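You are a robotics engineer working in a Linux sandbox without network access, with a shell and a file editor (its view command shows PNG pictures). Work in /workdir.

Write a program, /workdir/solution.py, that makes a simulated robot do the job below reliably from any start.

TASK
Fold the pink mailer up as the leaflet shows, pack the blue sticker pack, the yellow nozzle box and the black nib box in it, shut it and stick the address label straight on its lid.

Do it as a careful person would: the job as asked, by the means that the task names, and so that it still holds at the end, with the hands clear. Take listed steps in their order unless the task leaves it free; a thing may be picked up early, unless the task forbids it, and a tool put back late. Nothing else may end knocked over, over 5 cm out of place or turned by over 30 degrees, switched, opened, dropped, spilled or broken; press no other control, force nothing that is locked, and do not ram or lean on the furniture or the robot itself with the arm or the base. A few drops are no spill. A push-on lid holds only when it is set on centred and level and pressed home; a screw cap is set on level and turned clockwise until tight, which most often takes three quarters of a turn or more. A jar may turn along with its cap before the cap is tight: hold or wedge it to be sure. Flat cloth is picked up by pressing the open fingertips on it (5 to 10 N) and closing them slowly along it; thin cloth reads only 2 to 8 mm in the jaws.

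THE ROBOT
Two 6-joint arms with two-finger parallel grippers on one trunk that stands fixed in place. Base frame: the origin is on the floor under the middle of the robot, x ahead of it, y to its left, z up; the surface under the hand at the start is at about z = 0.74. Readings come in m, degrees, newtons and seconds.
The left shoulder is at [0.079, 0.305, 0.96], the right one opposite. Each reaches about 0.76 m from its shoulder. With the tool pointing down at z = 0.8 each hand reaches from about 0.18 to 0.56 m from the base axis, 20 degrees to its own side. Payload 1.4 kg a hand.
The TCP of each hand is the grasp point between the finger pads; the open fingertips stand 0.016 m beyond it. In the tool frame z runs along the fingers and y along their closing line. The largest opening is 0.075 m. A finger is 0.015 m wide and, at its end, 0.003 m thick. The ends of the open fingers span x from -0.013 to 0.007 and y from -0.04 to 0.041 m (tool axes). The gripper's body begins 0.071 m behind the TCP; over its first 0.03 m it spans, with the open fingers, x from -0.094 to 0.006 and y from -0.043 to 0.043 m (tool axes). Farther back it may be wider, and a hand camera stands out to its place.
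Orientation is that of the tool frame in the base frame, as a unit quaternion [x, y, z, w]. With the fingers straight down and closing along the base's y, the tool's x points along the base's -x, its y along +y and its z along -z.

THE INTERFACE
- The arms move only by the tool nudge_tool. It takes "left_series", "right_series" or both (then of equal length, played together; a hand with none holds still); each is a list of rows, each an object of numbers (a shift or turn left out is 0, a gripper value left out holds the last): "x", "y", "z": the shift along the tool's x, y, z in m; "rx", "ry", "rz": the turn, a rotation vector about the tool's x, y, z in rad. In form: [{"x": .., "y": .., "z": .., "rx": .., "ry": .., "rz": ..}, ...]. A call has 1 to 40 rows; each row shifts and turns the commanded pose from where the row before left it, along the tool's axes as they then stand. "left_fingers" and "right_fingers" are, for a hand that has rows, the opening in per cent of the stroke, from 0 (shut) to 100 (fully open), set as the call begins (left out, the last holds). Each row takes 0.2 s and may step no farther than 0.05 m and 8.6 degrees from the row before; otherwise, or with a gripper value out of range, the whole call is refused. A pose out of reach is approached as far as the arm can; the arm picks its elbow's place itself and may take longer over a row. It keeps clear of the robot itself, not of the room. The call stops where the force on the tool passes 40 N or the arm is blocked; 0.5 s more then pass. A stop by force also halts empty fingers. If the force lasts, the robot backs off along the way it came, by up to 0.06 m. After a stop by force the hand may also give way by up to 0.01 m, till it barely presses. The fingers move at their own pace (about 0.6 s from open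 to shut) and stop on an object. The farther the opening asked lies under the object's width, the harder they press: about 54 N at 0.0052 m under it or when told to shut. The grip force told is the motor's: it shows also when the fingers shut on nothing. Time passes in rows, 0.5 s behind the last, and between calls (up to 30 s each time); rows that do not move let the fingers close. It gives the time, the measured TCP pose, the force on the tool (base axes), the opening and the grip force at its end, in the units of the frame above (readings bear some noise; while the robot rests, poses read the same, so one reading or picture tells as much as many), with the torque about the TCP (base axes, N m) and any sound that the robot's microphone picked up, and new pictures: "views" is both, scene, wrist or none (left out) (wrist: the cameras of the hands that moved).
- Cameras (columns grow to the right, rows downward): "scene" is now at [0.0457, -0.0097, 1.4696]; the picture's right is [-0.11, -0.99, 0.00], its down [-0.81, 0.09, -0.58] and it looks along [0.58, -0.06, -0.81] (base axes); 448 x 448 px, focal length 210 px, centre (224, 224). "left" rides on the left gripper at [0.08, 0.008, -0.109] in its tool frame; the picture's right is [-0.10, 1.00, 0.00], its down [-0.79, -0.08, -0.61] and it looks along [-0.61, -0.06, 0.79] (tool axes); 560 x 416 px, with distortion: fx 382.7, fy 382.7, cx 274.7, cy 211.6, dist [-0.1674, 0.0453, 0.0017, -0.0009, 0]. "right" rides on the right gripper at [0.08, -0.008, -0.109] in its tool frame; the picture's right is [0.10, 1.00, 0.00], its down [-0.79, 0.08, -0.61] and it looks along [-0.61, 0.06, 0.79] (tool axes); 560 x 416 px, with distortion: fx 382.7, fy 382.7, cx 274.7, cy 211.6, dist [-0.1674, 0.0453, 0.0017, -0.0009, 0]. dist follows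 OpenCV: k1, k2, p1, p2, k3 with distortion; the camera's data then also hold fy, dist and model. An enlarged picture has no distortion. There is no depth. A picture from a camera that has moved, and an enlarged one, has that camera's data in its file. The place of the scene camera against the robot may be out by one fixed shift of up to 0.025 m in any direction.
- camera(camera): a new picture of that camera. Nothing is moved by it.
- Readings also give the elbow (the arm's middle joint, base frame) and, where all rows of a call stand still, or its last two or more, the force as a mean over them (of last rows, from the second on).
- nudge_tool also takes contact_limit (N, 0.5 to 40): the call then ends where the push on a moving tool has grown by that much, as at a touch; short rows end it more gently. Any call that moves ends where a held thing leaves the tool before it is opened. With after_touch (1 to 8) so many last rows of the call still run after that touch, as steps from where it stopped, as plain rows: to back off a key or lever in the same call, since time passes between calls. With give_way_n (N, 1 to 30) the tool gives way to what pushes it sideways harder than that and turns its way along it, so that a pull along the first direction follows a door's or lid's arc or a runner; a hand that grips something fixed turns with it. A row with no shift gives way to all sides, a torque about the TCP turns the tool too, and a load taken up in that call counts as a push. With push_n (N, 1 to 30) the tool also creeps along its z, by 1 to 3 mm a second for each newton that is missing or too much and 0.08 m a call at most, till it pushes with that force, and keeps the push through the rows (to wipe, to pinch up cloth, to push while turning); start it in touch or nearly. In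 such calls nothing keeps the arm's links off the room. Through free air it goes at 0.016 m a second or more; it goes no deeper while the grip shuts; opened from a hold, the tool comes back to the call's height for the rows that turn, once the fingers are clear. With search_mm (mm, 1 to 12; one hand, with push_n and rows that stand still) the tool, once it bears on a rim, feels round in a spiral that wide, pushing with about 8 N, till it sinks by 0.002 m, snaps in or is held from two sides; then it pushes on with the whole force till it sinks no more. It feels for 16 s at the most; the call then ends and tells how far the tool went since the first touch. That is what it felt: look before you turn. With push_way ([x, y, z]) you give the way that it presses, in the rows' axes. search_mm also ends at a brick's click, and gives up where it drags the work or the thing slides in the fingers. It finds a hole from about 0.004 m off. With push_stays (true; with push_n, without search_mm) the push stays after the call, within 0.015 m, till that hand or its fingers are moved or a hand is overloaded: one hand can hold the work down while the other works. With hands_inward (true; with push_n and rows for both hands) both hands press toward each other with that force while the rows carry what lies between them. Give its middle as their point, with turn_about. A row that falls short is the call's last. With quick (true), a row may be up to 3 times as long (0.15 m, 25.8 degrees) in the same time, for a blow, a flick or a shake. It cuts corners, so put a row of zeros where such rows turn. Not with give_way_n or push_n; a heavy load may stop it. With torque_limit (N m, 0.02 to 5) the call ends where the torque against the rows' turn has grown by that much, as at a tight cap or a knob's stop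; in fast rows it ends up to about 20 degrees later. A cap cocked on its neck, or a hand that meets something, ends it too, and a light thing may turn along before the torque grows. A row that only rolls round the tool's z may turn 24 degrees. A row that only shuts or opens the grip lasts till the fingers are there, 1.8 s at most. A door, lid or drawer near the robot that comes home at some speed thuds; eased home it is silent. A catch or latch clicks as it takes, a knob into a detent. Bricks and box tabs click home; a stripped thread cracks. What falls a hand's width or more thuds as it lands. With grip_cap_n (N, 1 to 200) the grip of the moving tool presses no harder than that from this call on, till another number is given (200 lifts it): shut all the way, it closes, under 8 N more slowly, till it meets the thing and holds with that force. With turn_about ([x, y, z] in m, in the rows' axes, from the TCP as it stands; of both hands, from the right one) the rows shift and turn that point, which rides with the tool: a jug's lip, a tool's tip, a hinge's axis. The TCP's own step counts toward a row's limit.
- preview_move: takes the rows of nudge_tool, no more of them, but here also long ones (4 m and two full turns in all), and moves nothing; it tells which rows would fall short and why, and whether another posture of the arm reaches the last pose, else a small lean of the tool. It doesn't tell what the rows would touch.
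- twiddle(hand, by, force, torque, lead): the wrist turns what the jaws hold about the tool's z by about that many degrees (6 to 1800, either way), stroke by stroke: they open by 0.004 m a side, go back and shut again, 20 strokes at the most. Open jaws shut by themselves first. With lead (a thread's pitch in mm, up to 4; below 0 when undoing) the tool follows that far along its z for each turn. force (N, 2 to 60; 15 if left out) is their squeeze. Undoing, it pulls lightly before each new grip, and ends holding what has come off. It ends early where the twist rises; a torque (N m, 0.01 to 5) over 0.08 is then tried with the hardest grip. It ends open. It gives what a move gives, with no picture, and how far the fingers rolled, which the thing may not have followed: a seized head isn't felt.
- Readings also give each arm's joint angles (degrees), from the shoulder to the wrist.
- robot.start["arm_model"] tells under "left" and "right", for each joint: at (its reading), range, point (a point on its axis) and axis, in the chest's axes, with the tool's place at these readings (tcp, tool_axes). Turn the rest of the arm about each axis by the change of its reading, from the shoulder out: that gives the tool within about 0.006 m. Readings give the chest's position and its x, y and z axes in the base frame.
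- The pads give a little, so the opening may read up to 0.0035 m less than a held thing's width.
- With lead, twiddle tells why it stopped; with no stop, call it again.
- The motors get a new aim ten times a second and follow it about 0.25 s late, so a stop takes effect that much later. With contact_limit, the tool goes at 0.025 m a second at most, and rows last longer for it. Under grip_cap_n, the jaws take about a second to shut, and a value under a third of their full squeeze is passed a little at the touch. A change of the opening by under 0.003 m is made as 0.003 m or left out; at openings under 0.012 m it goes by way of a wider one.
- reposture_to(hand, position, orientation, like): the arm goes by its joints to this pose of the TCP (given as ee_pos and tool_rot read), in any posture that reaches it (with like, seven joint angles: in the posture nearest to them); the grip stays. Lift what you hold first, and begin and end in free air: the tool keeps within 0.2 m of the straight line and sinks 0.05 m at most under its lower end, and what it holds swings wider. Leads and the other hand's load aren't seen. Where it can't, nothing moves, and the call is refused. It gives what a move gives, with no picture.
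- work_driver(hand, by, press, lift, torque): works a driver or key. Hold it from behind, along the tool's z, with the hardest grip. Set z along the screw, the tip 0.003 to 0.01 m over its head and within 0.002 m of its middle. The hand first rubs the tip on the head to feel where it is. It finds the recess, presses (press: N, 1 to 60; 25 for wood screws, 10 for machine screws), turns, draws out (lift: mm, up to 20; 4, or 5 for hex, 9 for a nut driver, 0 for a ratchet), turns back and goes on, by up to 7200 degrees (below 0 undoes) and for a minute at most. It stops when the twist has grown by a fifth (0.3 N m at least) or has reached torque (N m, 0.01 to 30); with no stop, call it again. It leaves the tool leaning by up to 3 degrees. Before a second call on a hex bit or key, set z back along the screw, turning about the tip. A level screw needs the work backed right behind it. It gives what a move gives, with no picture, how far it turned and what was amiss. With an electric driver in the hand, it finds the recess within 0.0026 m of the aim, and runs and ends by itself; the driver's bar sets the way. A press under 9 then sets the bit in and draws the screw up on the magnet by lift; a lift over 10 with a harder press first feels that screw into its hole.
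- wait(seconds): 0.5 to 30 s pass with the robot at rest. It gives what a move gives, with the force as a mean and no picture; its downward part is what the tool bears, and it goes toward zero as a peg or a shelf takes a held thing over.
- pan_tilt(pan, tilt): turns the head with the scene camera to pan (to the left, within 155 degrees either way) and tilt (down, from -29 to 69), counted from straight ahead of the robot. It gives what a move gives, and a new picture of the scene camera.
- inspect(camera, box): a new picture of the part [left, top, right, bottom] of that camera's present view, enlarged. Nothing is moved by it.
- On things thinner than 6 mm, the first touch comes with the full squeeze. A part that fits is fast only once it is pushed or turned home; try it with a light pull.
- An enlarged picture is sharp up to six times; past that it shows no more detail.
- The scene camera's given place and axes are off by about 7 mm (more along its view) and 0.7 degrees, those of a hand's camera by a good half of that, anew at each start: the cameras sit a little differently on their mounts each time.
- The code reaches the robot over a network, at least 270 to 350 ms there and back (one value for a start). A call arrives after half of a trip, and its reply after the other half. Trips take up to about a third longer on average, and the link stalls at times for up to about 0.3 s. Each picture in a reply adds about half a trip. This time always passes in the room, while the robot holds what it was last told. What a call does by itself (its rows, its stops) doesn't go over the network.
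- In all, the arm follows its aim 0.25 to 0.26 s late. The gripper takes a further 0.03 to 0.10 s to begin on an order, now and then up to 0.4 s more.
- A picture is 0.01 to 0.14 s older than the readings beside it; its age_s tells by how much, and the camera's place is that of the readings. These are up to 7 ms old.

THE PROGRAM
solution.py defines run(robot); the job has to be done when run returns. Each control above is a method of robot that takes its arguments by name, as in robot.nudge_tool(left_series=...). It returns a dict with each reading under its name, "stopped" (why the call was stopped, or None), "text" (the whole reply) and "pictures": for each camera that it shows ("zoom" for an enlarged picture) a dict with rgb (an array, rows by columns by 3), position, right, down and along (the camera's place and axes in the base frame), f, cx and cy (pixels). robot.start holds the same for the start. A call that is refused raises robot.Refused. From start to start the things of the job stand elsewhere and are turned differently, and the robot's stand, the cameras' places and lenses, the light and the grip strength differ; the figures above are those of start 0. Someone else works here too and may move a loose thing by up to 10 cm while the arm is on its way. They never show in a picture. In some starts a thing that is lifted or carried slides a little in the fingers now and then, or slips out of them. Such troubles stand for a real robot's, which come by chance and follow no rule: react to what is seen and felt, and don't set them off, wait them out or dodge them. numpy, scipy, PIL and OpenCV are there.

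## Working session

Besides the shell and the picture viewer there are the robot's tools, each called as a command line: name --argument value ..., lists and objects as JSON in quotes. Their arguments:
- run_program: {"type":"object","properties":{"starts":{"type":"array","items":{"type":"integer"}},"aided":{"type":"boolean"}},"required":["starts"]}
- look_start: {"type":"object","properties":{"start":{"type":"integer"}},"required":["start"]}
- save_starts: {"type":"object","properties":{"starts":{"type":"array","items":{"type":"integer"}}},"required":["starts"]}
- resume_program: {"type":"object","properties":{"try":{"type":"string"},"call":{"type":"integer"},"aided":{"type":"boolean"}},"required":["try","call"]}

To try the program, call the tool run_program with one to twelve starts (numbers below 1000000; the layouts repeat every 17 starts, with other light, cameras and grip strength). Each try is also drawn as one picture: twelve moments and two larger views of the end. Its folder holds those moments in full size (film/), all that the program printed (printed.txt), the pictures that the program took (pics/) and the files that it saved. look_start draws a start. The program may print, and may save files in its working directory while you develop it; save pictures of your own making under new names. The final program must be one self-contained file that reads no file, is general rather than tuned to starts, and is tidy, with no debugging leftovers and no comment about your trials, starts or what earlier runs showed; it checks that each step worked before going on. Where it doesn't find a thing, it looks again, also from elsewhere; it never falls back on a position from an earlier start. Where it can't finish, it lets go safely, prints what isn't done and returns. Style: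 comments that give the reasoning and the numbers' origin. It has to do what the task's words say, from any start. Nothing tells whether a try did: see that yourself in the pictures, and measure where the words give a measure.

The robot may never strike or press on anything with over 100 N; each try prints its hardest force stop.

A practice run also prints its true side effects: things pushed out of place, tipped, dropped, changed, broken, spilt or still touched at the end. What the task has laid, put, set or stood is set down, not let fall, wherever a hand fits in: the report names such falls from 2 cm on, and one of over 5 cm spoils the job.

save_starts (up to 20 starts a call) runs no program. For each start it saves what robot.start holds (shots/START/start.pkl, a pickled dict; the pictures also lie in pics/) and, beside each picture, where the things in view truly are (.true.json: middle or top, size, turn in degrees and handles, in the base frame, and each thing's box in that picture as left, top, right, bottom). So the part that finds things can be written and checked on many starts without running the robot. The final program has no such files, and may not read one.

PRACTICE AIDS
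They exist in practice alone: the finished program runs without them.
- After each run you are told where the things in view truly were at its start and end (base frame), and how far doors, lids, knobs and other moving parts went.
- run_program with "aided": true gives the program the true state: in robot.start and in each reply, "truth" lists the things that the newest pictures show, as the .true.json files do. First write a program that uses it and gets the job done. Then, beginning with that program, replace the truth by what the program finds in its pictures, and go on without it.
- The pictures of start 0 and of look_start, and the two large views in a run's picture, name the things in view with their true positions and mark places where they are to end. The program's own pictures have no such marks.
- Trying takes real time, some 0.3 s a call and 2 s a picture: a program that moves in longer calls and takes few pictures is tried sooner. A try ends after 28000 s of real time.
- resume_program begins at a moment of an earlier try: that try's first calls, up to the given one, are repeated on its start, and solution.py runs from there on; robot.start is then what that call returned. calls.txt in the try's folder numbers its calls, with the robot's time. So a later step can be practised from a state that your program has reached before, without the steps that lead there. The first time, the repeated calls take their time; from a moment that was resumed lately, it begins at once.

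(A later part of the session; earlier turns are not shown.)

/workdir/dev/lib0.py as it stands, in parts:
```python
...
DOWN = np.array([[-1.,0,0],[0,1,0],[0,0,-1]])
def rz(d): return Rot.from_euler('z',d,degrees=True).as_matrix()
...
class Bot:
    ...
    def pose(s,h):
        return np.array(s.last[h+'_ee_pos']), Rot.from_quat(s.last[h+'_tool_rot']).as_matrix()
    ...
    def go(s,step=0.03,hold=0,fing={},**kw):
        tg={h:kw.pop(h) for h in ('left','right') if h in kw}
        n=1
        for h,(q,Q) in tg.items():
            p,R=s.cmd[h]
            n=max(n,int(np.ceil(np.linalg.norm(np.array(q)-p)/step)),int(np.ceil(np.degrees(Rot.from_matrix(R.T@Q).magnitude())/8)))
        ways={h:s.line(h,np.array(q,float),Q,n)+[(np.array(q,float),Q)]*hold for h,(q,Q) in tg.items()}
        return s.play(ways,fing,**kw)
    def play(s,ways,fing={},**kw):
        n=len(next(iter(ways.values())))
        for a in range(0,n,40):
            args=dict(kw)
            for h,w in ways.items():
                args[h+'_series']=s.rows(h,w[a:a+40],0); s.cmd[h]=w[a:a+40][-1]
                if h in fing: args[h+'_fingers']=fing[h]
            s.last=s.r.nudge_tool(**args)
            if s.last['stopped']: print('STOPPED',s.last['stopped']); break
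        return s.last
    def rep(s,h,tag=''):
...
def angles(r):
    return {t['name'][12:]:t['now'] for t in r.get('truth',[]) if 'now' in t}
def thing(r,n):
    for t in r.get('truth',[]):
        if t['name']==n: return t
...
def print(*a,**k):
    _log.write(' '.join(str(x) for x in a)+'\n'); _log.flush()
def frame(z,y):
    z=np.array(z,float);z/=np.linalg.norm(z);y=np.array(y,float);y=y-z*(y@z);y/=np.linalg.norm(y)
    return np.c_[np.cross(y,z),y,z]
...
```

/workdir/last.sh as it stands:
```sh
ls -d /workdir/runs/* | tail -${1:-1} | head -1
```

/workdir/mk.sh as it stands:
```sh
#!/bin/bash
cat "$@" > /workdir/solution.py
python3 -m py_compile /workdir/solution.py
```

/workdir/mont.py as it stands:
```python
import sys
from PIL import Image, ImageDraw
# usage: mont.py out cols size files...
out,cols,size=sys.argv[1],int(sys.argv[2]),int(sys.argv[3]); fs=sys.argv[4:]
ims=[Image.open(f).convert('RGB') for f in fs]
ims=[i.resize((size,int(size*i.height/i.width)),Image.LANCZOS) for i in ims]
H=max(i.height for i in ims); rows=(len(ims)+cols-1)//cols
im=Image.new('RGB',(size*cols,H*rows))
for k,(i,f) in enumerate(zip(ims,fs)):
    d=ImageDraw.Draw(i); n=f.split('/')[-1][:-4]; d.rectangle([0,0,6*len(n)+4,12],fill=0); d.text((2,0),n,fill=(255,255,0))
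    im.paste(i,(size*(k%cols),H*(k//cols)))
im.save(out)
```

run_program --starts '[5]' --aided true

```text
start 5: the program ran to its end; ended at 38 s after 25 calls; force stops 1, the hardest at 42 N; side effects: mo box is still touched; picture: runs/005_start5/film.png
truly, at the start (base frame, m): pink mailer middle [0.411, -0.052, 0.741], turned -107.0 degrees; blue sticker pack middle [0.557, -0.517, 0.756], turned -114.0 degrees; pink mailer inside top [0.415, -0.053, 0.743], turned -107.0 degrees; yellow nozzle box middle [0.635, -0.552, 0.756], turned -114.0 degrees; black nib box middle [0.479, -0.483, 0.756], turned -114.0 degrees; address label middle [0.353, 0.298, 0.815], turned -78.0 degrees; label feeder middle [0.39, 0.306, 0.777], turned -78.0 degrees; pink mailer left inner wall middle [0.474, 0.155, 0.741], turned to 0.0 degrees (shut 90.0, open 0.0); pink mailer left front ear middle [0.355, 0.1, 0.741], turned to -0.0 degrees (shut 90.0, open 0.0); pink mailer left wall top middle [0.463, 0.119, 0.741], turned to 0.0 degrees (shut 90.0, open 0.0); pink mailer left outer wall middle [0.452, 0.081, 0.741], turned to 0.0 degrees (shut 90.0, open 0.0); order goods board middle [0.557, -0.517, 0.744], turned -114.0 degrees; pink mailer right inner wall middle [0.348, -0.258, 0.741], turned to 0.0 degrees (shut 90.0, open 0.0); pink mailer front wall middle [0.316, -0.023, 0.741], turned to 0.0 degrees (shut 90.0, open 0.0)
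truly, at the end (base frame, m): pink mailer middle [0.411, -0.052, 0.741], turned -107.0 degrees; blue sticker pack middle [0.557, -0.517, 0.756], turned -114.0 degrees; pink mailer inside top [0.415, -0.053, 0.743], turned -107.0 degrees; yellow nozzle box middle [0.635, -0.552, 0.756], turned -114.0 degrees; black nib box middle [0.479, -0.483, 0.756], turned -114.0 degrees; pink mailer right outer wall middle [0.371, -0.185, 0.742], turned to 0.0 degrees (shut 90.0, open 0.0); pink mailer front wall middle [0.316, -0.023, 0.742], turned to 0.0 degrees (shut 90.0, open 0.0); pink mailer right back ear middle [0.468, -0.203, 0.742], turned to 0.0 degrees (shut 90.0, open 0.0); pink mailer left front ear middle [0.355, 0.1, 0.742], turned to -0.0 degrees (shut 90.0, open 0.0); pink mailer back wall middle [0.506, -0.081, 0.741], turned to 0.0 degrees (shut 90.0, open 0.0); pink mailer right wall top middle [0.359, -0.222, 0.742], turned to -0.0 degrees (shut 90.0, open 0.0); pink mailer right front ear middle [0.28, -0.146, 0.742], turned to 0.0 degrees (shut 90.0, open 0.0); pink mailer right inner wall middle [0.348, -0.258, 0.742], turned to -0.0 degrees (shut 90.0, open 0.0); pink mailer right lid wing middle [0.566, -0.223, 0.741], turned to 0.0 degrees (shut 90.0, open 0.0); pink mailer left outer wall middle [0.452, 0.081, 0.742], turned to 0.0 degrees (shut 90.0, open 0.0); pink mailer lid middle [0.6, -0.109, 0.742], turned to -0.0 degrees (shut 90.0, open 0.0)
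truly, parts that move: pink mailer left inner wall turns from 90 (shut) to 0 (open) degrees: 0 at the start, 0 to 0 on the way, 0 at the end; pink mailer left front ear turns from 90 (shut) to 0 (open) degrees: -0 at the start, -0 to -0 on the way, -0 at the end; pink mailer left wall top turns from 90 (shut) to 0 (open) degrees: 0 at the start, 0 to 0 on the way, 0 at the end; pink mailer left outer wall turns from 90 (shut) to 0 (open) degrees: 0 at the start, 0 to 0 on the way, 0 at the end; pink mailer right inner wall turns from 90 (shut) to 0 (open) degrees: 0 at the start, 0 to 0 on the way, -0 at the end; pink mailer front wall turns from 90 (shut) to 0 (open) degrees: 0 at the start, 0 to 0 on the way, 0 at the end; pink mailer right wall top turns from 90 (shut) to 0 (open) degrees: 0 at the start, 0 to 0 on the way, -0 at the end; pink mailer right outer wall turns from 90 (shut) to 0 (open) degrees: 0 at the start, 0 to 0 on the way, 0 at the end
```

```bash
cd /workdir; d=$(./last.sh); cut -c1-200 $d/log.txt | sed 's/gap=.*//'; python3 mont.py pics/a.png 4 400 $d/a?.png $d/z?.png $d/z??.png $d/w145.png $d/w125.png
```

```text
pre t=6.1 left p=[0.266  0.0464 0.7834] err_mm=[-0.1  1.8 -1.1] rot=[ 0.2 -0.1 -0.2] F=[0.1, 2.6, 1.3] 
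pre t=6.1 right p=[ 0.4245 -0.1293  0.7853] err_mm=[ 0.5 -0.1 -0.7] rot=[0.6 0.1 0.3] F=[-4.0, -1.8, 0.4] 
15 t=7.6 right p=[ 0.4237 -0.1284  0.7713] err_mm=[-0.3  0.8  0.3] rot=[0.4 0.2 0.3] F=[0.4, 0.4, 1.3] 
15 t=7.6 left p=[0.2666 0.0457 0.7697] err_mm=[0.5 1.1 0.2] rot=[-0.1 -0.1 -0.1] F=[-1.6, 0.9, 1.8] 
10 t=9.0 right p=[ 0.4241 -0.1277  0.7672] err_mm=[0.1 1.5 1.2] rot=[0.4 0.3 0.3] F=[-1.0, -1.1, 0.8] 
10 t=9.0 left p=[0.2665 0.0453 0.7644] err_mm=[ 0.4  0.7 -0.1] rot=[ 0.  -0.  -0.1] F=[0.1, -0.1, 1.3] 
6 t=10.4 right p=[ 0.4235 -0.1279  0.7628] err_mm=[-0.5  1.3  0.8] rot=[0.4 0.2 0.1] F=[1.2, 0.4, 0.3] 
6 t=10.4 left p=[0.266  0.0452 0.7607] err_mm=[-0.1  0.6  0.2] rot=[ 0.1 -0.1 -0.1] F=[0.2, 0.2, 1.0] 
3 t=11.9 right p=[ 0.423  -0.1282  0.7609] err_mm=[-1.   1.   1.9] rot=[0.4 0.2 0.1] F=[-0.2, 0.3, 0.8] 
3 t=11.9 left p=[0.2668 0.046  0.7596] err_mm=[0.7 1.4 2.1] rot=[ 0.4 -0.6 -0. ] F=[-3.8, 2.6, 8.7] 
0 t=13.3 right p=[ 0.4232 -0.1277  0.7587] err_mm=[-0.8  1.5  2.7] rot=[0.4 0.3 0.1] F=[-3.6, -1.4, 2.7] 
0 t=13.3 left p=[0.2673 0.0467 0.759 ] err_mm=[1.2 2.1 4.5] rot=[ 0.7 -0.8  0. ] F=[-9.8, 3.6, 22.3] 
-3 t=14.7 right p=[ 0.4229 -0.1278  0.7582] err_mm=[-1.1  1.4  5.2] rot=[0.4 0.3 0.1] F=[3.0, 1.0, 9.0] 
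-3 t=14.7 left p=[0.2671 0.0469 0.7583] err_mm=[1.  2.3 6.8] rot=[ 1.2 -1.2 -0. ] F=[-14.8, 3.5, 28.7] 
-6 t=16.2 right p=[ 0.4228 -0.1281  0.7577] err_mm=[-1.2  1.1  7.7] rot=[0.3 0.3 0.1] F=[2.0, 0.5, 12.0] 
-6 t=16.2 left p=[0.2671 0.0469 0.7583] err_mm=[1.  2.3 6.8] rot=[ 1.2 -1.2 -0. ] F=[-14.3, 3.5, 29.9] 
-9 t=17.6 right p=[ 0.4228 -0.1288  0.757 ] err_mm=[-1.2  0.4 10. ] rot=[0.2 0.4 0. ] F=[2.5, 1.4, 16.8] 
-9 t=17.6 left p=[0.2671 0.0469 0.7583] err_mm=[1.  2.3 6.8] rot=[ 1.2 -1.2 -0. ] F=[-13.8, 3.2, 27.7] 
    a0 [0.411, -0.052, 0.741] -107.0 0 {'right outer wall': 0.0, 'right back ear': 0.0, 'front wall': 0.0, 'back wall': 0.0, 'left front ear': -0.0, 'right wall top': -0.0, 'right front ear': 0.0, 'ri
STOPPED stopped in row 2 (left hand): the force on the tool passed its limit at 42 N (the readings are from after the stop); the commanded pose is now the measured one
-145 t=19.4 left p=[0.2701 0.0461 0.7602] err_mm=[-10.4   5.9   6.7] rot=[ 2.1 -0.1 -0. ] F=[-3.8, -1.1, 9.6] 
{'right outer wall': 0.0, 'front wall': 0.0, 'right back ear': 0.0, 'back wall': 0.0, 'left front ear': -0.0, 'right wall top': -0.0, 'right front ear': 0.0, 'right inner wall': -0.0, 'right lid wing'
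-140 t=21.2 left p=[0.2715 0.0465 0.7599] err_mm=[-13.8   7.8   6.4] rot=[2.3 0.4 0.1] F=[-11.1, 1.2, 17.7] 
{'right outer wall': 0.0, 'front wall': 0.0, 'right back ear': 0.0, 'back wall': 0.0, 'left front ear': -0.0, 'right wall top': -0.0, 'right front ear': 0.0, 'right inner wall': -0.0, 'right lid wing'
-135 t=22.9 left p=[0.2723 0.0466 0.7598] err_mm=[-17.8   9.3   6.3] rot=[2.7 1.4 0.1] F=[-13.2, 0.6, 20.8] 
{'right outer wall': 0.0, 'front wall': 0.0, 'right back ear': 0.0, 'back wall': 0.0, 'left front ear': -0.0, 'right wall top': -0.0, 'right front ear': 0.0, 'right inner wall': -0.0, 'right lid wing'
-130 t=24.7 left p=[0.2729 0.0469 0.7596] err_mm=[-21.9  11.1   6.1] rot=[3.1 2.4 0.2] F=[-16.9, 1.1, 26.6] 
{'right outer wall': 0.0, 'front wall': 0.0, 'right back ear': 0.0, 'back wall': 0.0, 'left front ear': -0.0, 'right wall top': -0.0, 'right front ear': 0.0, 'right inner wall': -0.0, 'right lid wing'
-125 t=26.4 left p=[0.2737 0.047  0.7591] err_mm=[-25.9  12.7   5.6] rot=[3.3 3.3 0.2] F=[-18.5, 1.6, 29.2] 
{'right outer wall': 0.0, 'front wall': 0.0, 'right back ear': 0.0, 'back wall': 0.0, 'left front ear': -0.0, 'right wall top': -0.0, 'right front ear': 0.0, 'right inner wall': -0.0, 'right lid wing'
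    a1 [0.411, -0.052, 0.741] -107.0 0 {'right outer wall': 0.0, 'front wall': 0.0, 'right back ear': 0.0, 'back wall': 0.0, 'left front ear': -0.0, 'right wall top': -0.0, 'right front ear': 0.0, 'ri
3 t=29.2 left p=[0.2737 0.0464 0.7603] err_mm=[-25.9  12.1   2.8] rot=[3.2 3.7 0.2] F=[-13.9, -0.4, 18.5] 
    z3 [0.411, -0.052, 0.741] -107.0 0 {'right outer wall': 0.0, 'front wall': 0.0, 'right back ear': 0.0, 'back wall': 0.0, 'left front ear': -0.0, 'right wall top': -0.0, 'right front ear': 0.0, 'ri
7 t=31.6 left p=[0.274  0.0461 0.7608] err_mm=[-25.6  11.8  -0.7] rot=[2.9 4.1 0.1] F=[-9.3, -3.2, 9.5] 
    z7 [0.411, -0.052, 0.741] -107.0 0 {'right outer wall': 0.0, 'front wall': 0.0, 'right back ear': 0.0, 'back wall': 0.0, 'left front ear': -0.0, 'right wall top': -0.0, 'right front ear': 0.0, 'ri
12 t=34.1 left p=[0.2856 0.0424 0.768 ] err_mm=[-14.    8.1   1.5] rot=[2.2 1.2 0. ] F=[0.4, -2.3, -1.0] 
    z12 [0.411, -0.052, 0.741] -107.0 0 {'right outer wall': 0.0, 'front wall': 0.0, 'right back ear': 0.0, 'left front ear': -0.0, 'back wall': 0.0, 'right wall top': -0.0, 'right front ear': 0.0, 'r
20 t=36.9 left p=[0.2873 0.0413 0.7766] err_mm=[-12.3   7.    2.1] rot=[1.9 0.8 0.1] F=[0.2, -0.3, -1.7] 
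    z20 [0.411, -0.052, 0.741] -107.0 0 {'right outer wall': 0.0, 'front wall': 0.0, 'right back ear': 0.0, 'left front ear': -0.0, 'back wall': 0.0, 'right wall top': -0.0, 'right front ear': 0.0, 'r
```

View /workdir/pics/a.png

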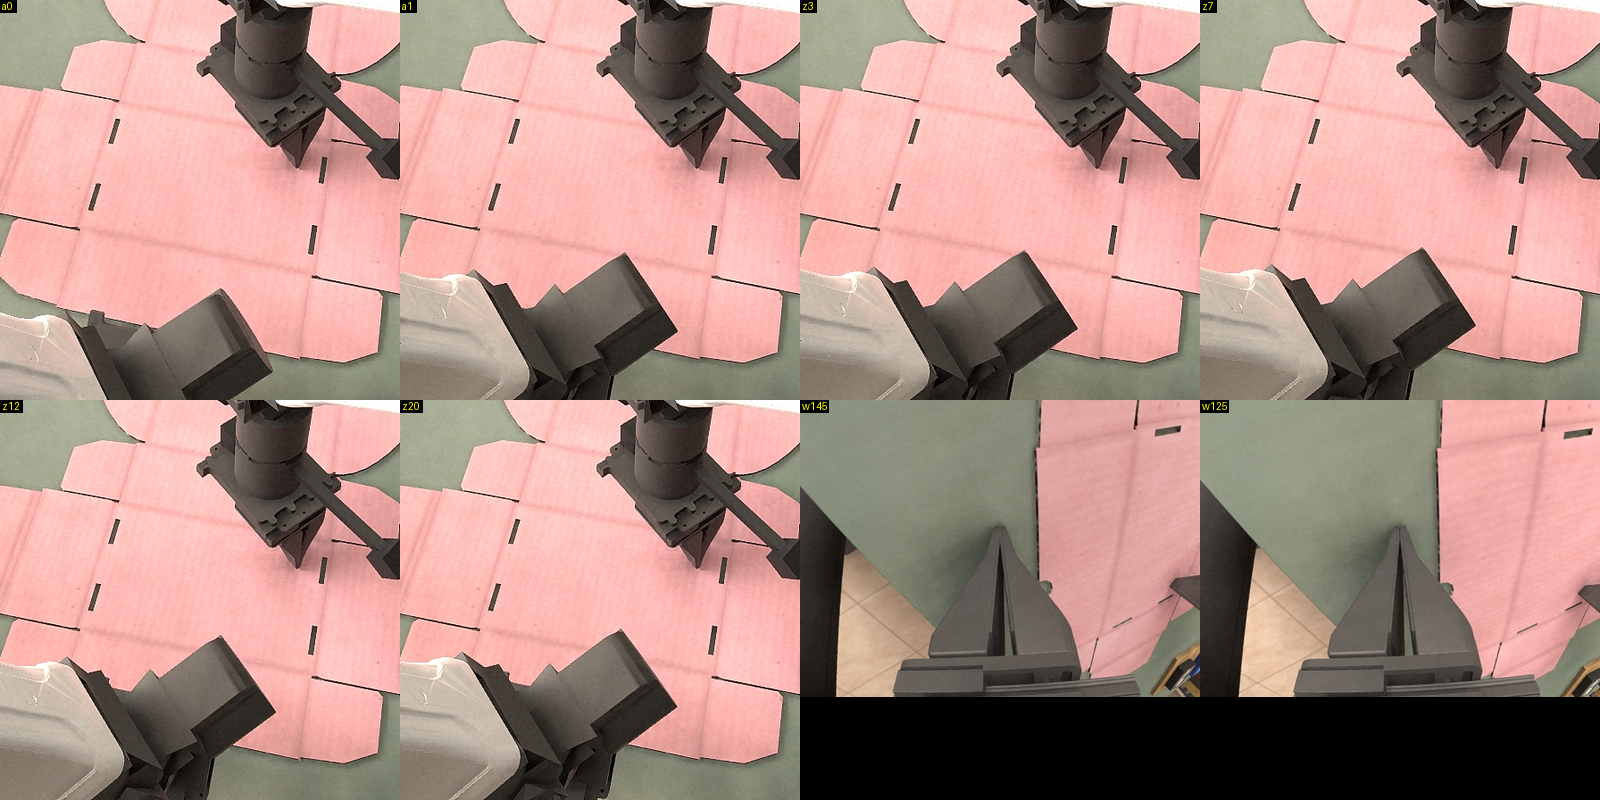

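```bash
cd /workdir; cat >> dev/lib0.py <<'EOF'
SH={'left ':'L','right ':'R','front ':'f','back ':'b','outer wall':'out','inner wall':'in','wall top':'top','lid wing':'wing'}
def angs(r):
    o=[]
    for k,v in sorted(angles(r).items()):
        if abs(v)>0.4:
            for a,c in SH.items(): k=k.replace(a,c)
            o.append(f'{k}={v:.0f}')
    t=thing(r,'pink mailer')
    return ' '.join(o)+(f"  | {t['centre']} {t['yaw']} tilt {t['tilt']}" if t else '')
EOF
cat > dev/e3.py <<'EOF'
def run(robot):
    b=Bot(robot)
    m=thing(robot.start,'pink mailer'); a=m['yaw']; c=np.array(m['centre']); c[2]=0.74; M=rz(a)
    U,V,Z=M.T
    def P(u,v,z,R): return (c+M@np.array([u,v,z])/1000-R[:,2]*0.016,R)
    def st(tag,h='left'):
        p,R=b.pose(h); print(tag,h,np.round(M.T@(p+R[:,2]*0.016-c)*1000,1),np.round(M.T@b.last[h+'_force'],1),angs(b.last))
    def W(n): Image.fromarray(b.last['pictures']['left']['rgb']).save('w_%s.png'%n)
    RR=rz(30)@DOWN
    tl=np.radians(25); RL=frame(-Z*np.cos(tl)+V*np.sin(tl),V)
    b.go(left=([0.28,0.15,0.9],RL),right=([0.35,-0.3,0.9],RR),fing={'left':0,'right':0})
    b.go(left=P(-50,-140,20,RL),right=P(70,45,20,RR),hold=1)
    b.go(left=P(-50,-140,3,RL),right=P(70,45,-8,RR),step=0.005,hold=1,views='wrist'); st('down'); st('down','right'); W('0')
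    b.go(left=P(-50,-130,4,RL),step=0.005,hold=1,views='wrist'); st('fw'); W('1')
    for z in (6,9,14,22):
        b.go(left=P(-50,-130+(z>10)*2,z,RL),hold=1,step=0.002,views='wrist'); st(z); W('z%02d'%z)
    def arc(t,r=55): return P(-50,-64-r*np.cos(np.radians(t)),5+r*np.sin(np.radians(t)),RL)
    for t in (30,45):
        b.go(left=arc(t),step=0.005,views='wrist'); st(t); W('a%03d'%t)
    for t in (20,):
        b.go(left=P(-50,-150,15,RL),step=0.01,views='wrist',hold=3); st(t); W('b%03d'%t)
EOF
./mk.sh dev/lib0.py dev/e3.py
```

```text
(no output)
```

run_program --starts '[5]' --aided true

```text
start 5: the program ran to its end; ended at 25 s after 11 calls; force stops 0; side effects: mo box is still touched; picture: runs/006_start5/film.png
truly, at the start (base frame, m): pink mailer middle [0.411, -0.052, 0.741], turned -107.0 degrees; blue sticker pack middle [0.557, -0.517, 0.756], turned -114.0 degrees; pink mailer inside top [0.415, -0.053, 0.743], turned -107.0 degrees; yellow nozzle box middle [0.635, -0.552, 0.756], turned -114.0 degrees; black nib box middle [0.479, -0.483, 0.756], turned -114.0 degrees; address label middle [0.353, 0.298, 0.815], turned -78.0 degrees; label feeder middle [0.39, 0.306, 0.777], turned -78.0 degrees; pink mailer left inner wall middle [0.474, 0.155, 0.741], turned to 0.0 degrees (shut 90.0, open 0.0); pink mailer left front ear middle [0.355, 0.1, 0.741], turned to -0.0 degrees (shut 90.0, open 0.0); pink mailer left wall top middle [0.463, 0.119, 0.741], turned to 0.0 degrees (shut 90.0, open 0.0); pink mailer left outer wall middle [0.452, 0.081, 0.741], turned to 0.0 degrees (shut 90.0, open 0.0); order goods board middle [0.557, -0.517, 0.744], turned -114.0 degrees; pink mailer right inner wall middle [0.348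, -0.258, 0.741], turned to 0.0 degrees (shut 90.0, open 0.0); pink mailer front wall middle [0.316, -0.023, 0.741], turned to 0.0 degrees (shut 90.0, open 0.0)
truly, at the end (base frame, m): pink mailer middle [0.411, -0.052, 0.741], turned -107.0 degrees; blue sticker pack middle [0.557, -0.517, 0.756], turned -114.0 degrees; pink mailer inside top [0.415, -0.053, 0.743], turned -107.0 degrees; yellow nozzle box middle [0.635, -0.552, 0.756], turned -114.0 degrees; black nib box middle [0.479, -0.483, 0.756], turned -114.0 degrees; pink mailer right back ear middle [0.468, -0.203, 0.741], turned to 0.0 degrees (shut 90.0, open 0.0); pink mailer right outer wall middle [0.371, -0.185, 0.741], turned to 0.0 degrees (shut 90.0, open 0.0); pink mailer front wall middle [0.316, -0.023, 0.742], turned to -0.0 degrees (shut 90.0, open 0.0); pink mailer back wall middle [0.506, -0.081, 0.741], turned to 0.0 degrees (shut 90.0, open 0.0); pink mailer left front ear middle [0.355, 0.1, 0.742], turned to -0.0 degrees (shut 90.0, open 0.0); pink mailer right wall top middle [0.359, -0.222, 0.742], turned to -0.0 degrees (shut 90.0, open 0.0); pink mailer right inner wall middle [0.348, -0.258, 0.742], turned to -0.0 degrees (shut 90.0, open 0.0); pink mailer right front ear middle [0.28, -0.146, 0.742], turned to 0.0 degrees (shut 90.0, open 0.0); pink mailer right lid wing middle [0.566, -0.223, 0.741], turned to 0.0 degrees (shut 90.0, open 0.0); pink mailer lid middle [0.6, -0.109, 0.742], turned to -0.0 degrees (shut 90.0, open 0.0); pink mailer left outer wall middle [0.452, 0.081, 0.742], turned to -0.0 degrees (shut 90.0, open 0.0)
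truly, parts that move: pink mailer left inner wall turns from 90 (shut) to 0 (open) degrees: 0 at the start, 0 to 0 on the way, 0 at the end; pink mailer left front ear turns from 90 (shut) to 0 (open) degrees: -0 at the start, -0 to -0 on the way, -0 at the end; pink mailer left wall top turns from 90 (shut) to 0 (open) degrees: 0 at the start, 0 to 0 on the way, 0 at the end; pink mailer left outer wall turns from 90 (shut) to 0 (open) degrees: 0 at the start, 0 to 0 on the way, -0 at the end; pink mailer right inner wall turns from 90 (shut) to 0 (open) degrees: 0 at the start, 0 to 0 on the way, -0 at the end; pink mailer front wall turns from 90 (shut) to 0 (open) degrees: 0 at the start, 0 to 0 on the way, -0 at the end; pink mailer right wall top turns from 90 (shut) to 0 (open) degrees: 0 at the start, 0 to 0 on the way, -0 at the end; pink mailer right outer wall turns from 90 (shut) to 0 (open) degrees: 0 at the start, 0 to 0 on the way, 0 at the end
```

```bash
cd /workdir; d=$(./last.sh); cut -c1-200 $d/log.txt; python3 mont.py pics/a.png 5 320 $d/w_*.png
```

```text
down left [ -51.  -140.4    5.3] [-2.  -5.6  9.9]   | [0.411, -0.052, 0.741] -107.0 tilt 0
down right [69.5 43.8  1.1] [-2.2  1.8 16.1]   | [0.411, -0.052, 0.741] -107.0 tilt 0
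fw left [ -52.4 -139.     4.7] [  2.  -12.1  16.9]   | [0.411, -0.052, 0.741] -107.0 tilt 0
6 left [ -52.3 -139.     4.9] [  2.  -10.5  13.7]   | [0.411, -0.052, 0.741] -107.0 tilt 0
9 left [ -50.8 -133.5    7.1] [1.3 0.1 0.6]   | [0.411, -0.052, 0.741] -107.0 tilt 0
14 left [ -49.5 -130.3   11.9] [ 0.2 -1.  -1.8]   | [0.411, -0.052, 0.741] -107.0 tilt 0
22 left [ -49.7 -129.5   20.3] [ 0.4  0.3 -1.2]   | [0.411, -0.052, 0.741] -107.0 tilt 0
30 left [ -49.9 -112.5   31.7] [ 0.1 -0.7 -1.3]   | [0.411, -0.052, 0.741] -107.0 tilt 0
45 left [ -50.  -103.3   42.6] [ 3.4  2.1 -2.7]   | [0.411, -0.052, 0.741] -107.0 tilt 0
20 left [ -51.1 -150.3   14.9] [ 0.1 -0.7  1.5]   | [0.411, -0.052, 0.741] -107.0 tilt 0
```

View /workdir/pics/a.png

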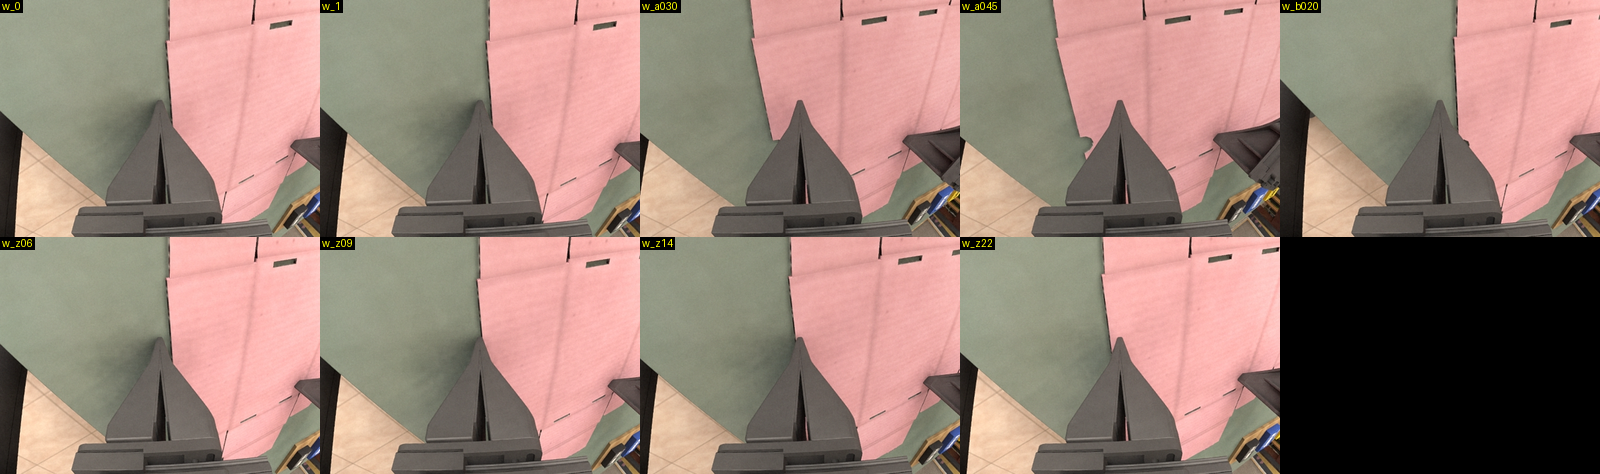

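```bash
cd /workdir; python3 - <<'EOF'
s=open('dev/e3.py').read()
i=s.index("    b.go(left=P(-50,-130,4")
s=s[:i]+'''    b.go(left=P(-50,-140,7,RL),hold=1); st('up')
    for v in (-136,-132,-128,-124):
        b.go(left=P(-50,v,7,RL),step=0.002,hold=1); st(v)
    for z in (9,12,16,22):
        b.go(left=P(-50,-124,z,RL),hold=1,step=0.002,views='wrist'); st(z); W('z%02d'%z)
    def arc(t,r=55): return P(-50,-64-r*np.cos(np.radians(t)),5+r*np.sin(np.radians(t)),RL)
    for t in (30,45):
        b.go(left=arc(t),step=0.005,views='wrist'); st(t); W('a%03d'%t)
    for t in (20,):
        b.go(left=P(-50,-150,15,RL),step=0.01,views='wrist',hold=3); st(t); W('b%03d'%t)
'''
open('dev/e3.py','w').write(s)
EOF
./mk.sh dev/lib0.py dev/e3.py
```

```text
(no output)
```

run_program --starts '[5]' --aided true

```text
start 5: the program ran to its end; ended at 30 s after 15 calls; force stops 0; side effects: mo box is still touched; picture: runs/007_start5/film.png
truly, at the start (base frame, m): pink mailer middle [0.411, -0.052, 0.741], turned -107.0 degrees; blue sticker pack middle [0.557, -0.517, 0.756], turned -114.0 degrees; pink mailer inside top [0.415, -0.053, 0.743], turned -107.0 degrees; yellow nozzle box middle [0.635, -0.552, 0.756], turned -114.0 degrees; black nib box middle [0.479, -0.483, 0.756], turned -114.0 degrees; address label middle [0.353, 0.298, 0.815], turned -78.0 degrees; label feeder middle [0.39, 0.306, 0.777], turned -78.0 degrees; pink mailer left inner wall middle [0.474, 0.155, 0.741], turned to 0.0 degrees (shut 90.0, open 0.0); pink mailer left front ear middle [0.355, 0.1, 0.741], turned to -0.0 degrees (shut 90.0, open 0.0); pink mailer left wall top middle [0.463, 0.119, 0.741], turned to 0.0 degrees (shut 90.0, open 0.0); pink mailer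 left outer wall middle [0.452, 0.081, 0.741], turned to 0.0 degrees (shut 90.0, open 0.0); order goods board middle [0.557, -0.517, 0.744], turned -114.0 degrees; pink mailer right inner wall middle [0.348, -0.258, 0.741], turned to 0.0 degrees (shut 90.0, open 0.0); pink mailer front wall middle [0.316, -0.023, 0.741], turned to 0.0 degrees (shut 90.0, open 0.0)
truly, at the end (base frame, m): pink mailer middle [0.411, -0.052, 0.741], turned -107.0 degrees; blue sticker pack middle [0.557, -0.517, 0.756], turned -114.0 degrees; pink mailer inside top [0.415, -0.053, 0.743], turned -107.0 degrees; yellow nozzle box middle [0.635, -0.552, 0.756], turned -114.0 degrees; black nib box middle [0.479, -0.483, 0.756], turned -114.0 degrees; pink mailer right back ear middle [0.468, -0.203, 0.741], turned to 0.0 degrees (shut 90.0, open 0.0); pink mailer right outer wall middle [0.371, -0.185, 0.741], turned to 0.0 degrees (shut 90.0, open 0.0); pink mailer front wall middle [0.316, -0.023, 0.742], turned to -0.0 degrees (shut 90.0, open 0.0); pink mailer back wall middle [0.507, -0.081, 0.741], turned to 0.0 degrees (shut 90.0, open 0.0); pink mailer left front ear middle [0.355, 0.1, 0.742], turned to -0.0 degrees (shut 90.0, open 0.0); pink mailer right wall top middle [0.359, -0.222, 0.742], turned to -0.0 degrees (shut 90.0, open 0.0); pink mailer right inner wall middle [0.348, -0.258, 0.742], turned to -0.0 degrees (shut 90.0, open 0.0); pink mailer right front ear middle [0.28, -0.146, 0.741], turned to 0.0 degrees (shut 90.0, open 0.0); pink mailer right lid wing middle [0.566, -0.223, 0.741], turned to 0.0 degrees (shut 90.0, open 0.0); pink mailer lid middle [0.6, -0.109, 0.742], turned to -0.0 degrees (shut 90.0, open 0.0); pink mailer left outer wall middle [0.452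, 0.081, 0.742], turned to -0.0 degrees (shut 90.0, open 0.0)
truly, parts that move: pink mailer left inner wall turns from 90 (shut) to 0 (open) degrees: 0 at the start, 0 to 0 on the way, 0 at the end; pink mailer left front ear turns from 90 (shut) to 0 (open) degrees: -0 at the start, -0 to -0 on the way, -0 at the end; pink mailer left wall top turns from 90 (shut) to 0 (open) degrees: 0 at the start, 0 to 0 on the way, 0 at the end; pink mailer left outer wall turns from 90 (shut) to 0 (open) degrees: 0 at the start, 0 to 0 on the way, -0 at the end; pink mailer right inner wall turns from 90 (shut) to 0 (open) degrees: 0 at the start, 0 to 0 on the way, -0 at the end; pink mailer front wall turns from 90 (shut) to 0 (open) degrees: 0 at the start, 0 to 0 on the way, -0 at the end; pink mailer right wall top turns from 90 (shut) to 0 (open) degrees: 0 at the start, 0 to 0 on the way, -0 at the end; pink mailer right outer wall turns from 90 (shut) to 0 (open) degrees: 0 at the start, 0 to 0 on the way, 0 at the end
```

```bash
cd /workdir; d=$(./last.sh); cut -c1-200 $d/log.txt; python3 mont.py pics/a.png 4 360 $d/w_*.png
```

```text
down left [ -51.  -140.4    5.3] [-2.  -5.6  9.9]   | [0.411, -0.052, 0.741] -107.0 tilt 0
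down right [69.5 43.8  1.1] [-2.2  1.8 16.1]   | [0.411, -0.052, 0.741] -107.0 tilt 0
up left [ -50.7 -140.2    6.5] [ 2.4  0.4 -1.1]   | [0.411, -0.052, 0.741] -107.0 tilt 0
-136 left [ -50.5 -136.4    6.2] [-1.6 -1.9 -1. ]   | [0.411, -0.052, 0.741] -107.0 tilt 0
-132 left [ -50.4 -133.6    6.1] [-1.3 -2.4  1.2]   | [0.411, -0.052, 0.741] -107.0 tilt 0
-128 left [ -50.7 -133.3    5.8] [-1.2 -4.7  3.9]   | [0.411, -0.052, 0.741] -107.0 tilt 0
-124 left [ -51.5 -133.     5.2] [ 0.6 -8.3  8.2]   | [0.411, -0.052, 0.741] -107.0 tilt 0
9 left [ -51.3 -132.7    5.6] [ 2.3 -6.4  4.4]   | [0.411, -0.052, 0.741] -107.0 tilt 0
12 left [ -51.7 -132.7    6.5] [ 0.2 -3.  -0.5]   | [0.411, -0.052, 0.741] -107.0 tilt 0
16 left [ -51.5 -127.7   13.9] [ 1.6 -0.2 -2. ]   | [0.411, -0.052, 0.741] -107.0 tilt 0
22 left [ -49.7 -125.6   20.3] [ 1.7  1.5 -1.5]   | [0.411, -0.052, 0.741] -107.0 tilt 0
30 left [ -50.3 -113.4   31.5] [ 0.4 -0.3 -3.5]   | [0.411, -0.052, 0.741] -107.0 tilt 0
45 left [ -50.  -104.8   42.8] [ 0.3 -0.7 -1.4]   | [0.411, -0.052, 0.741] -107.0 tilt 0
20 left [ -51.6 -151.2   15.5] [-0.4  0.2  0.6]   | [0.411, -0.052, 0.741] -107.0 tilt 0
```

View /workdir/pics/a.png

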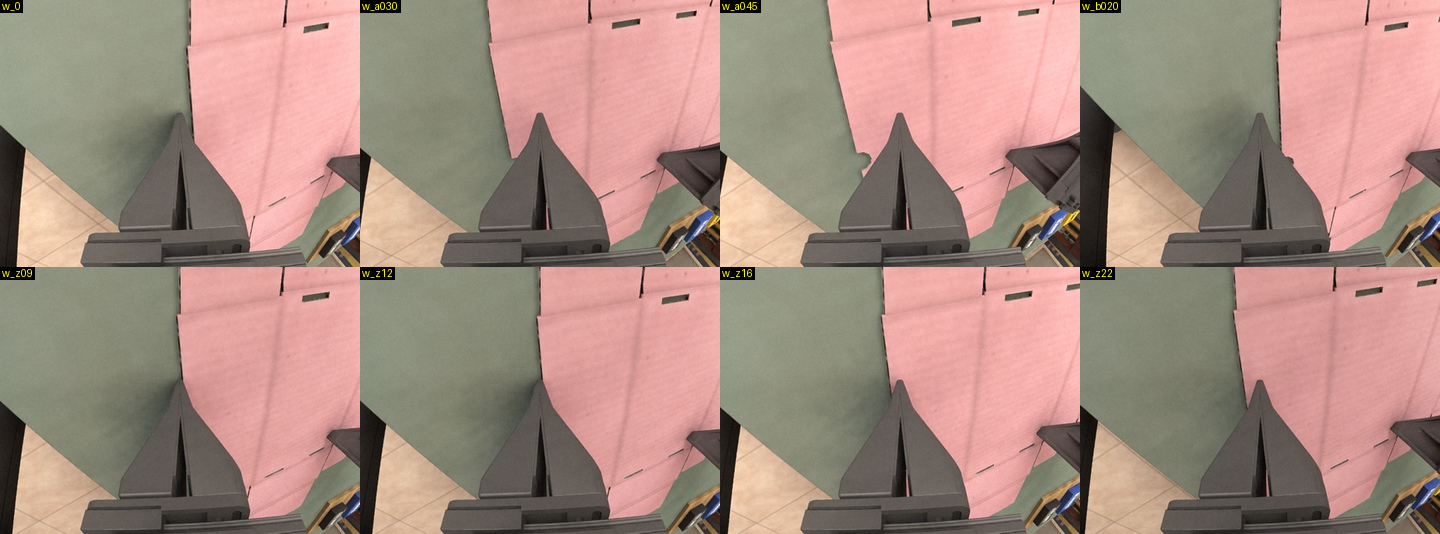

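```bash
cd /workdir; python3 - <<'EOF'
s=open('dev/lib0.py').read()
s=s.replace("            s.last=s.r.nudge_tool(**args)\n","            s.last=s.r.nudge_tool(**args)\n            REC.append((dict(s.cmd),{k:v for k,v in s.last.items() if k!='pictures'})); pickle.dump(REC,open('rec.pkl','wb'))\n")
s+="REC=[]\n"
open('dev/lib0.py','w').write(s)
s=open('dev/e3.py').read()
i=s.index("    b.go(left=P(-50,-140,7")
s=s[:i]+'''    import os; print(os.getcwd())
    def arc(t,r=55): return P(-50,-64-r*np.cos(np.radians(t)),5+r*np.sin(np.radians(t)),RL)
    for pre in (20,30):
        b.go(left=P(-50,-140,6.5,RL),hold=1); st('up')
        b.go(left=P(-50,-130,6.5,RL),step=0.003); st('edge')
        b.go(left=P(-50,-133+pre,7+0.4*pre,RL),step=0.003); st('pre')
        b.go(left=P(-50,-133+pre,12+0.55*pre,RL),step=0.005,views='wrist'); st('rise'); W('r%d'%pre)
        b.go(left=P(-50,-133+pre,25+0.55*pre,RL),step=0.005,views='wrist'); st('rise2'); W('s%d'%pre)
        if angles(b.last).get('front wall',0)>5: break
        b.go(left=P(-50,-142,25,RL))
    b.go(left=arc(45),step=0.005,views='wrist'); st(45); W('a45')
    b.go(left=P(-50,-150,15,RL),step=0.01,views='wrist',hold=3); st('rel'); W('b')
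'''
s=s.replace("hold=1,views='wrist'); st('down'); st('down','right'); W('0')","hold=1); st('down'); st('down','right')")
open('dev/e3.py','w').write(s)
EOF
./mk.sh dev/lib0.py dev/e3.py
```

```text
(no output)
```

run_program --starts '[5]' --aided true

```text
start 5: the program ran to its end; ended at 34 s after 17 calls; force stops 0; side effects: mo box is still touched; picture: runs/008_start5/film.png
truly, at the start (base frame, m): pink mailer middle [0.411, -0.052, 0.741], turned -107.0 degrees; blue sticker pack middle [0.557, -0.517, 0.756], turned -114.0 degrees; pink mailer inside top [0.415, -0.053, 0.743], turned -107.0 degrees; yellow nozzle box middle [0.635, -0.552, 0.756], turned -114.0 degrees; black nib box middle [0.479, -0.483, 0.756], turned -114.0 degrees; address label middle [0.353, 0.298, 0.815], turned -78.0 degrees; label feeder middle [0.39, 0.306, 0.777], turned -78.0 degrees; pink mailer left inner wall middle [0.474, 0.155, 0.741], turned to 0.0 degrees (shut 90.0, open 0.0); pink mailer left front ear middle [0.355, 0.1, 0.741], turned to -0.0 degrees (shut 90.0, open 0.0); pink mailer left wall top middle [0.463, 0.119, 0.741], turned to 0.0 degrees (shut 90.0, open 0.0); pink mailer left outer wall middle [0.452, 0.081, 0.741], turned to 0.0 degrees (shut 90.0, open 0.0); order goods board middle [0.557, -0.517, 0.744], turned -114.0 degrees; pink mailer right inner wall middle [0.348, -0.258, 0.741], turned to 0.0 degrees (shut 90.0, open 0.0); pink mailer front wall middle [0.316, -0.023, 0.741], turned to 0.0 degrees (shut 90.0, open 0.0)
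truly, at the end (base frame, m): pink mailer middle [0.415, -0.051, 0.741], turned -109.0 degrees; blue sticker pack middle [0.557, -0.517, 0.756], turned -114.0 degrees; pink mailer inside top [0.419, -0.052, 0.743], turned -109.0 degrees; yellow nozzle box middle [0.635, -0.552, 0.756], turned -114.0 degrees; black nib box middle [0.479, -0.483, 0.756], turned -114.0 degrees; pink mailer right back ear middle [0.466, -0.205, 0.742], turned to 0.0 degrees (shut 90.0, open 0.0); pink mailer right outer wall middle [0.37, -0.182, 0.741], turned to 0.0 degrees (shut 90.0, open 0.0); pink mailer front wall middle [0.322, -0.019, 0.742], turned to -0.0 degrees (shut 90.0, open 0.0); pink mailer back wall middle [0.51, -0.084, 0.741], turned to 0.0 degrees (shut 90.0, open 0.0); pink mailer left front ear middle [0.365, 0.103, 0.742], turned to 0.1 degrees (shut 90.0, open 0.0); pink mailer right wall top middle [0.357, -0.219, 0.742], turned to -0.0 degrees (shut 90.0, open 0.0); pink mailer right inner wall middle [0.345, -0.255, 0.742], turned to -0.0 degrees (shut 90.0, open 0.0); pink mailer right front ear middle [0.28, -0.141, 0.742], turned to 0.0 degrees (shut 90.0, open 0.0); pink mailer right lid wing middle [0.564, -0.228, 0.741], turned to 0.0 degrees (shut 90.0, open 0.0); pink mailer lid middle [0.602, -0.116, 0.742], turned to -0.0 degrees (shut 90.0, open 0.0); pink mailer left outer wall middle [0.461, 0.08, 0.742], turned to 0.1 degrees (shut 90.0, open 0.0)
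truly, parts that move: pink mailer left inner wall turns from 90 (shut) to 0 (open) degrees: 0 at the start, 0 to 0 on the way, 0 at the end; pink mailer left front ear turns from 90 (shut) to 0 (open) degrees: -0 at the start, -0 to 0.1 on the way, 0.1 at the end; pink mailer left wall top turns from 90 (shut) to 0 (open) degrees: 0 at the start, 0 to 0 on the way, 0 at the end; pink mailer left outer wall turns from 90 (shut) to 0 (open) degrees: 0 at the start, 0 to 0.1 on the way, 0.1 at the end; pink mailer right inner wall turns from 90 (shut) to 0 (open) degrees: 0 at the start, 0 to 0 on the way, -0 at the end; pink mailer front wall turns from 90 (shut) to 0 (open) degrees: 0 at the start, 0 to 0 on the way, -0 at the end; pink mailer right wall top turns from 90 (shut) to 0 (open) degrees: 0 at the start, 0 to 0 on the way, -0 at the end; pink mailer right outer wall turns from 90 (shut) to 0 (open) degrees: 0 at the start, 0 to 0 on the way, 0 at the end
```

```bash
cd /workdir; d=$(./last.sh); cut -c1-200 $d/log.txt; python3 mont.py pics/a.png 4 360 $d/w_*.png
```

```text
down left [ -51.  -140.4    5.3] [-2.  -5.6  9.9]   | [0.411, -0.052, 0.741] -107.0 tilt 0
down right [69.5 43.8  1.1] [-2.2  1.8 16.1]   | [0.411, -0.052, 0.741] -107.0 tilt 0
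/workdir/runs/008_start5
up left [ -50.8 -139.9    6.2] [ 1.7 -0.1 -0.8]   | [0.411, -0.052, 0.741] -107.0 tilt 0
edge left [ -52.1 -139.3    4.9] [  0.3 -10.2  12.5]   | [0.411, -0.052, 0.741] -107.0 tilt 0
pre left [ -51.  -118.1   11.8] [-0.6 -1.   0.5]   | [0.414, -0.051, 0.741] -108.0 tilt 0
rise left [ -49.8 -114.3   21. ] [ 2.7  1.8 -3.6]   | [0.414, -0.051, 0.741] -108.0 tilt 0
rise2 left [ -49.4 -114.    33.9] [ 0.2  0.7 -2. ]   | [0.414, -0.051, 0.741] -108.0 tilt 0
up left [ -49.4 -140.6    5.9] [-1.8 -2.1  2.8]   | [0.414, -0.051, 0.741] -108.0 tilt 0
edge left [ -51.3 -130.5    5.4] [-0.3 -3.   2.2]   | [0.414, -0.051, 0.741] -108.0 tilt 0
pre left [ -48.3 -105.1   17.8] [-0.7 -1.6  0.2]   | [0.415, -0.051, 0.741] -109.0 tilt 0
rise left [ -48.4 -104.6   25.8] [-0.7  0.5 -2.5]   | [0.415, -0.051, 0.741] -109.0 tilt 0
rise2 left [ -48.9 -104.3   38.8] [ 0.6  0.6 -1.3]   | [0.415, -0.051, 0.741] -109.0 tilt 0
45 left [ -50.3 -103.6   43.3] [-2.6 -3.2 -0.5]   | [0.415, -0.051, 0.741] -109.0 tilt 0
rel left [ -51.  -150.9   14.9] [0.3 0.3 1.2]   | [0.415, -0.051, 0.741] -109.0 tilt 0
```

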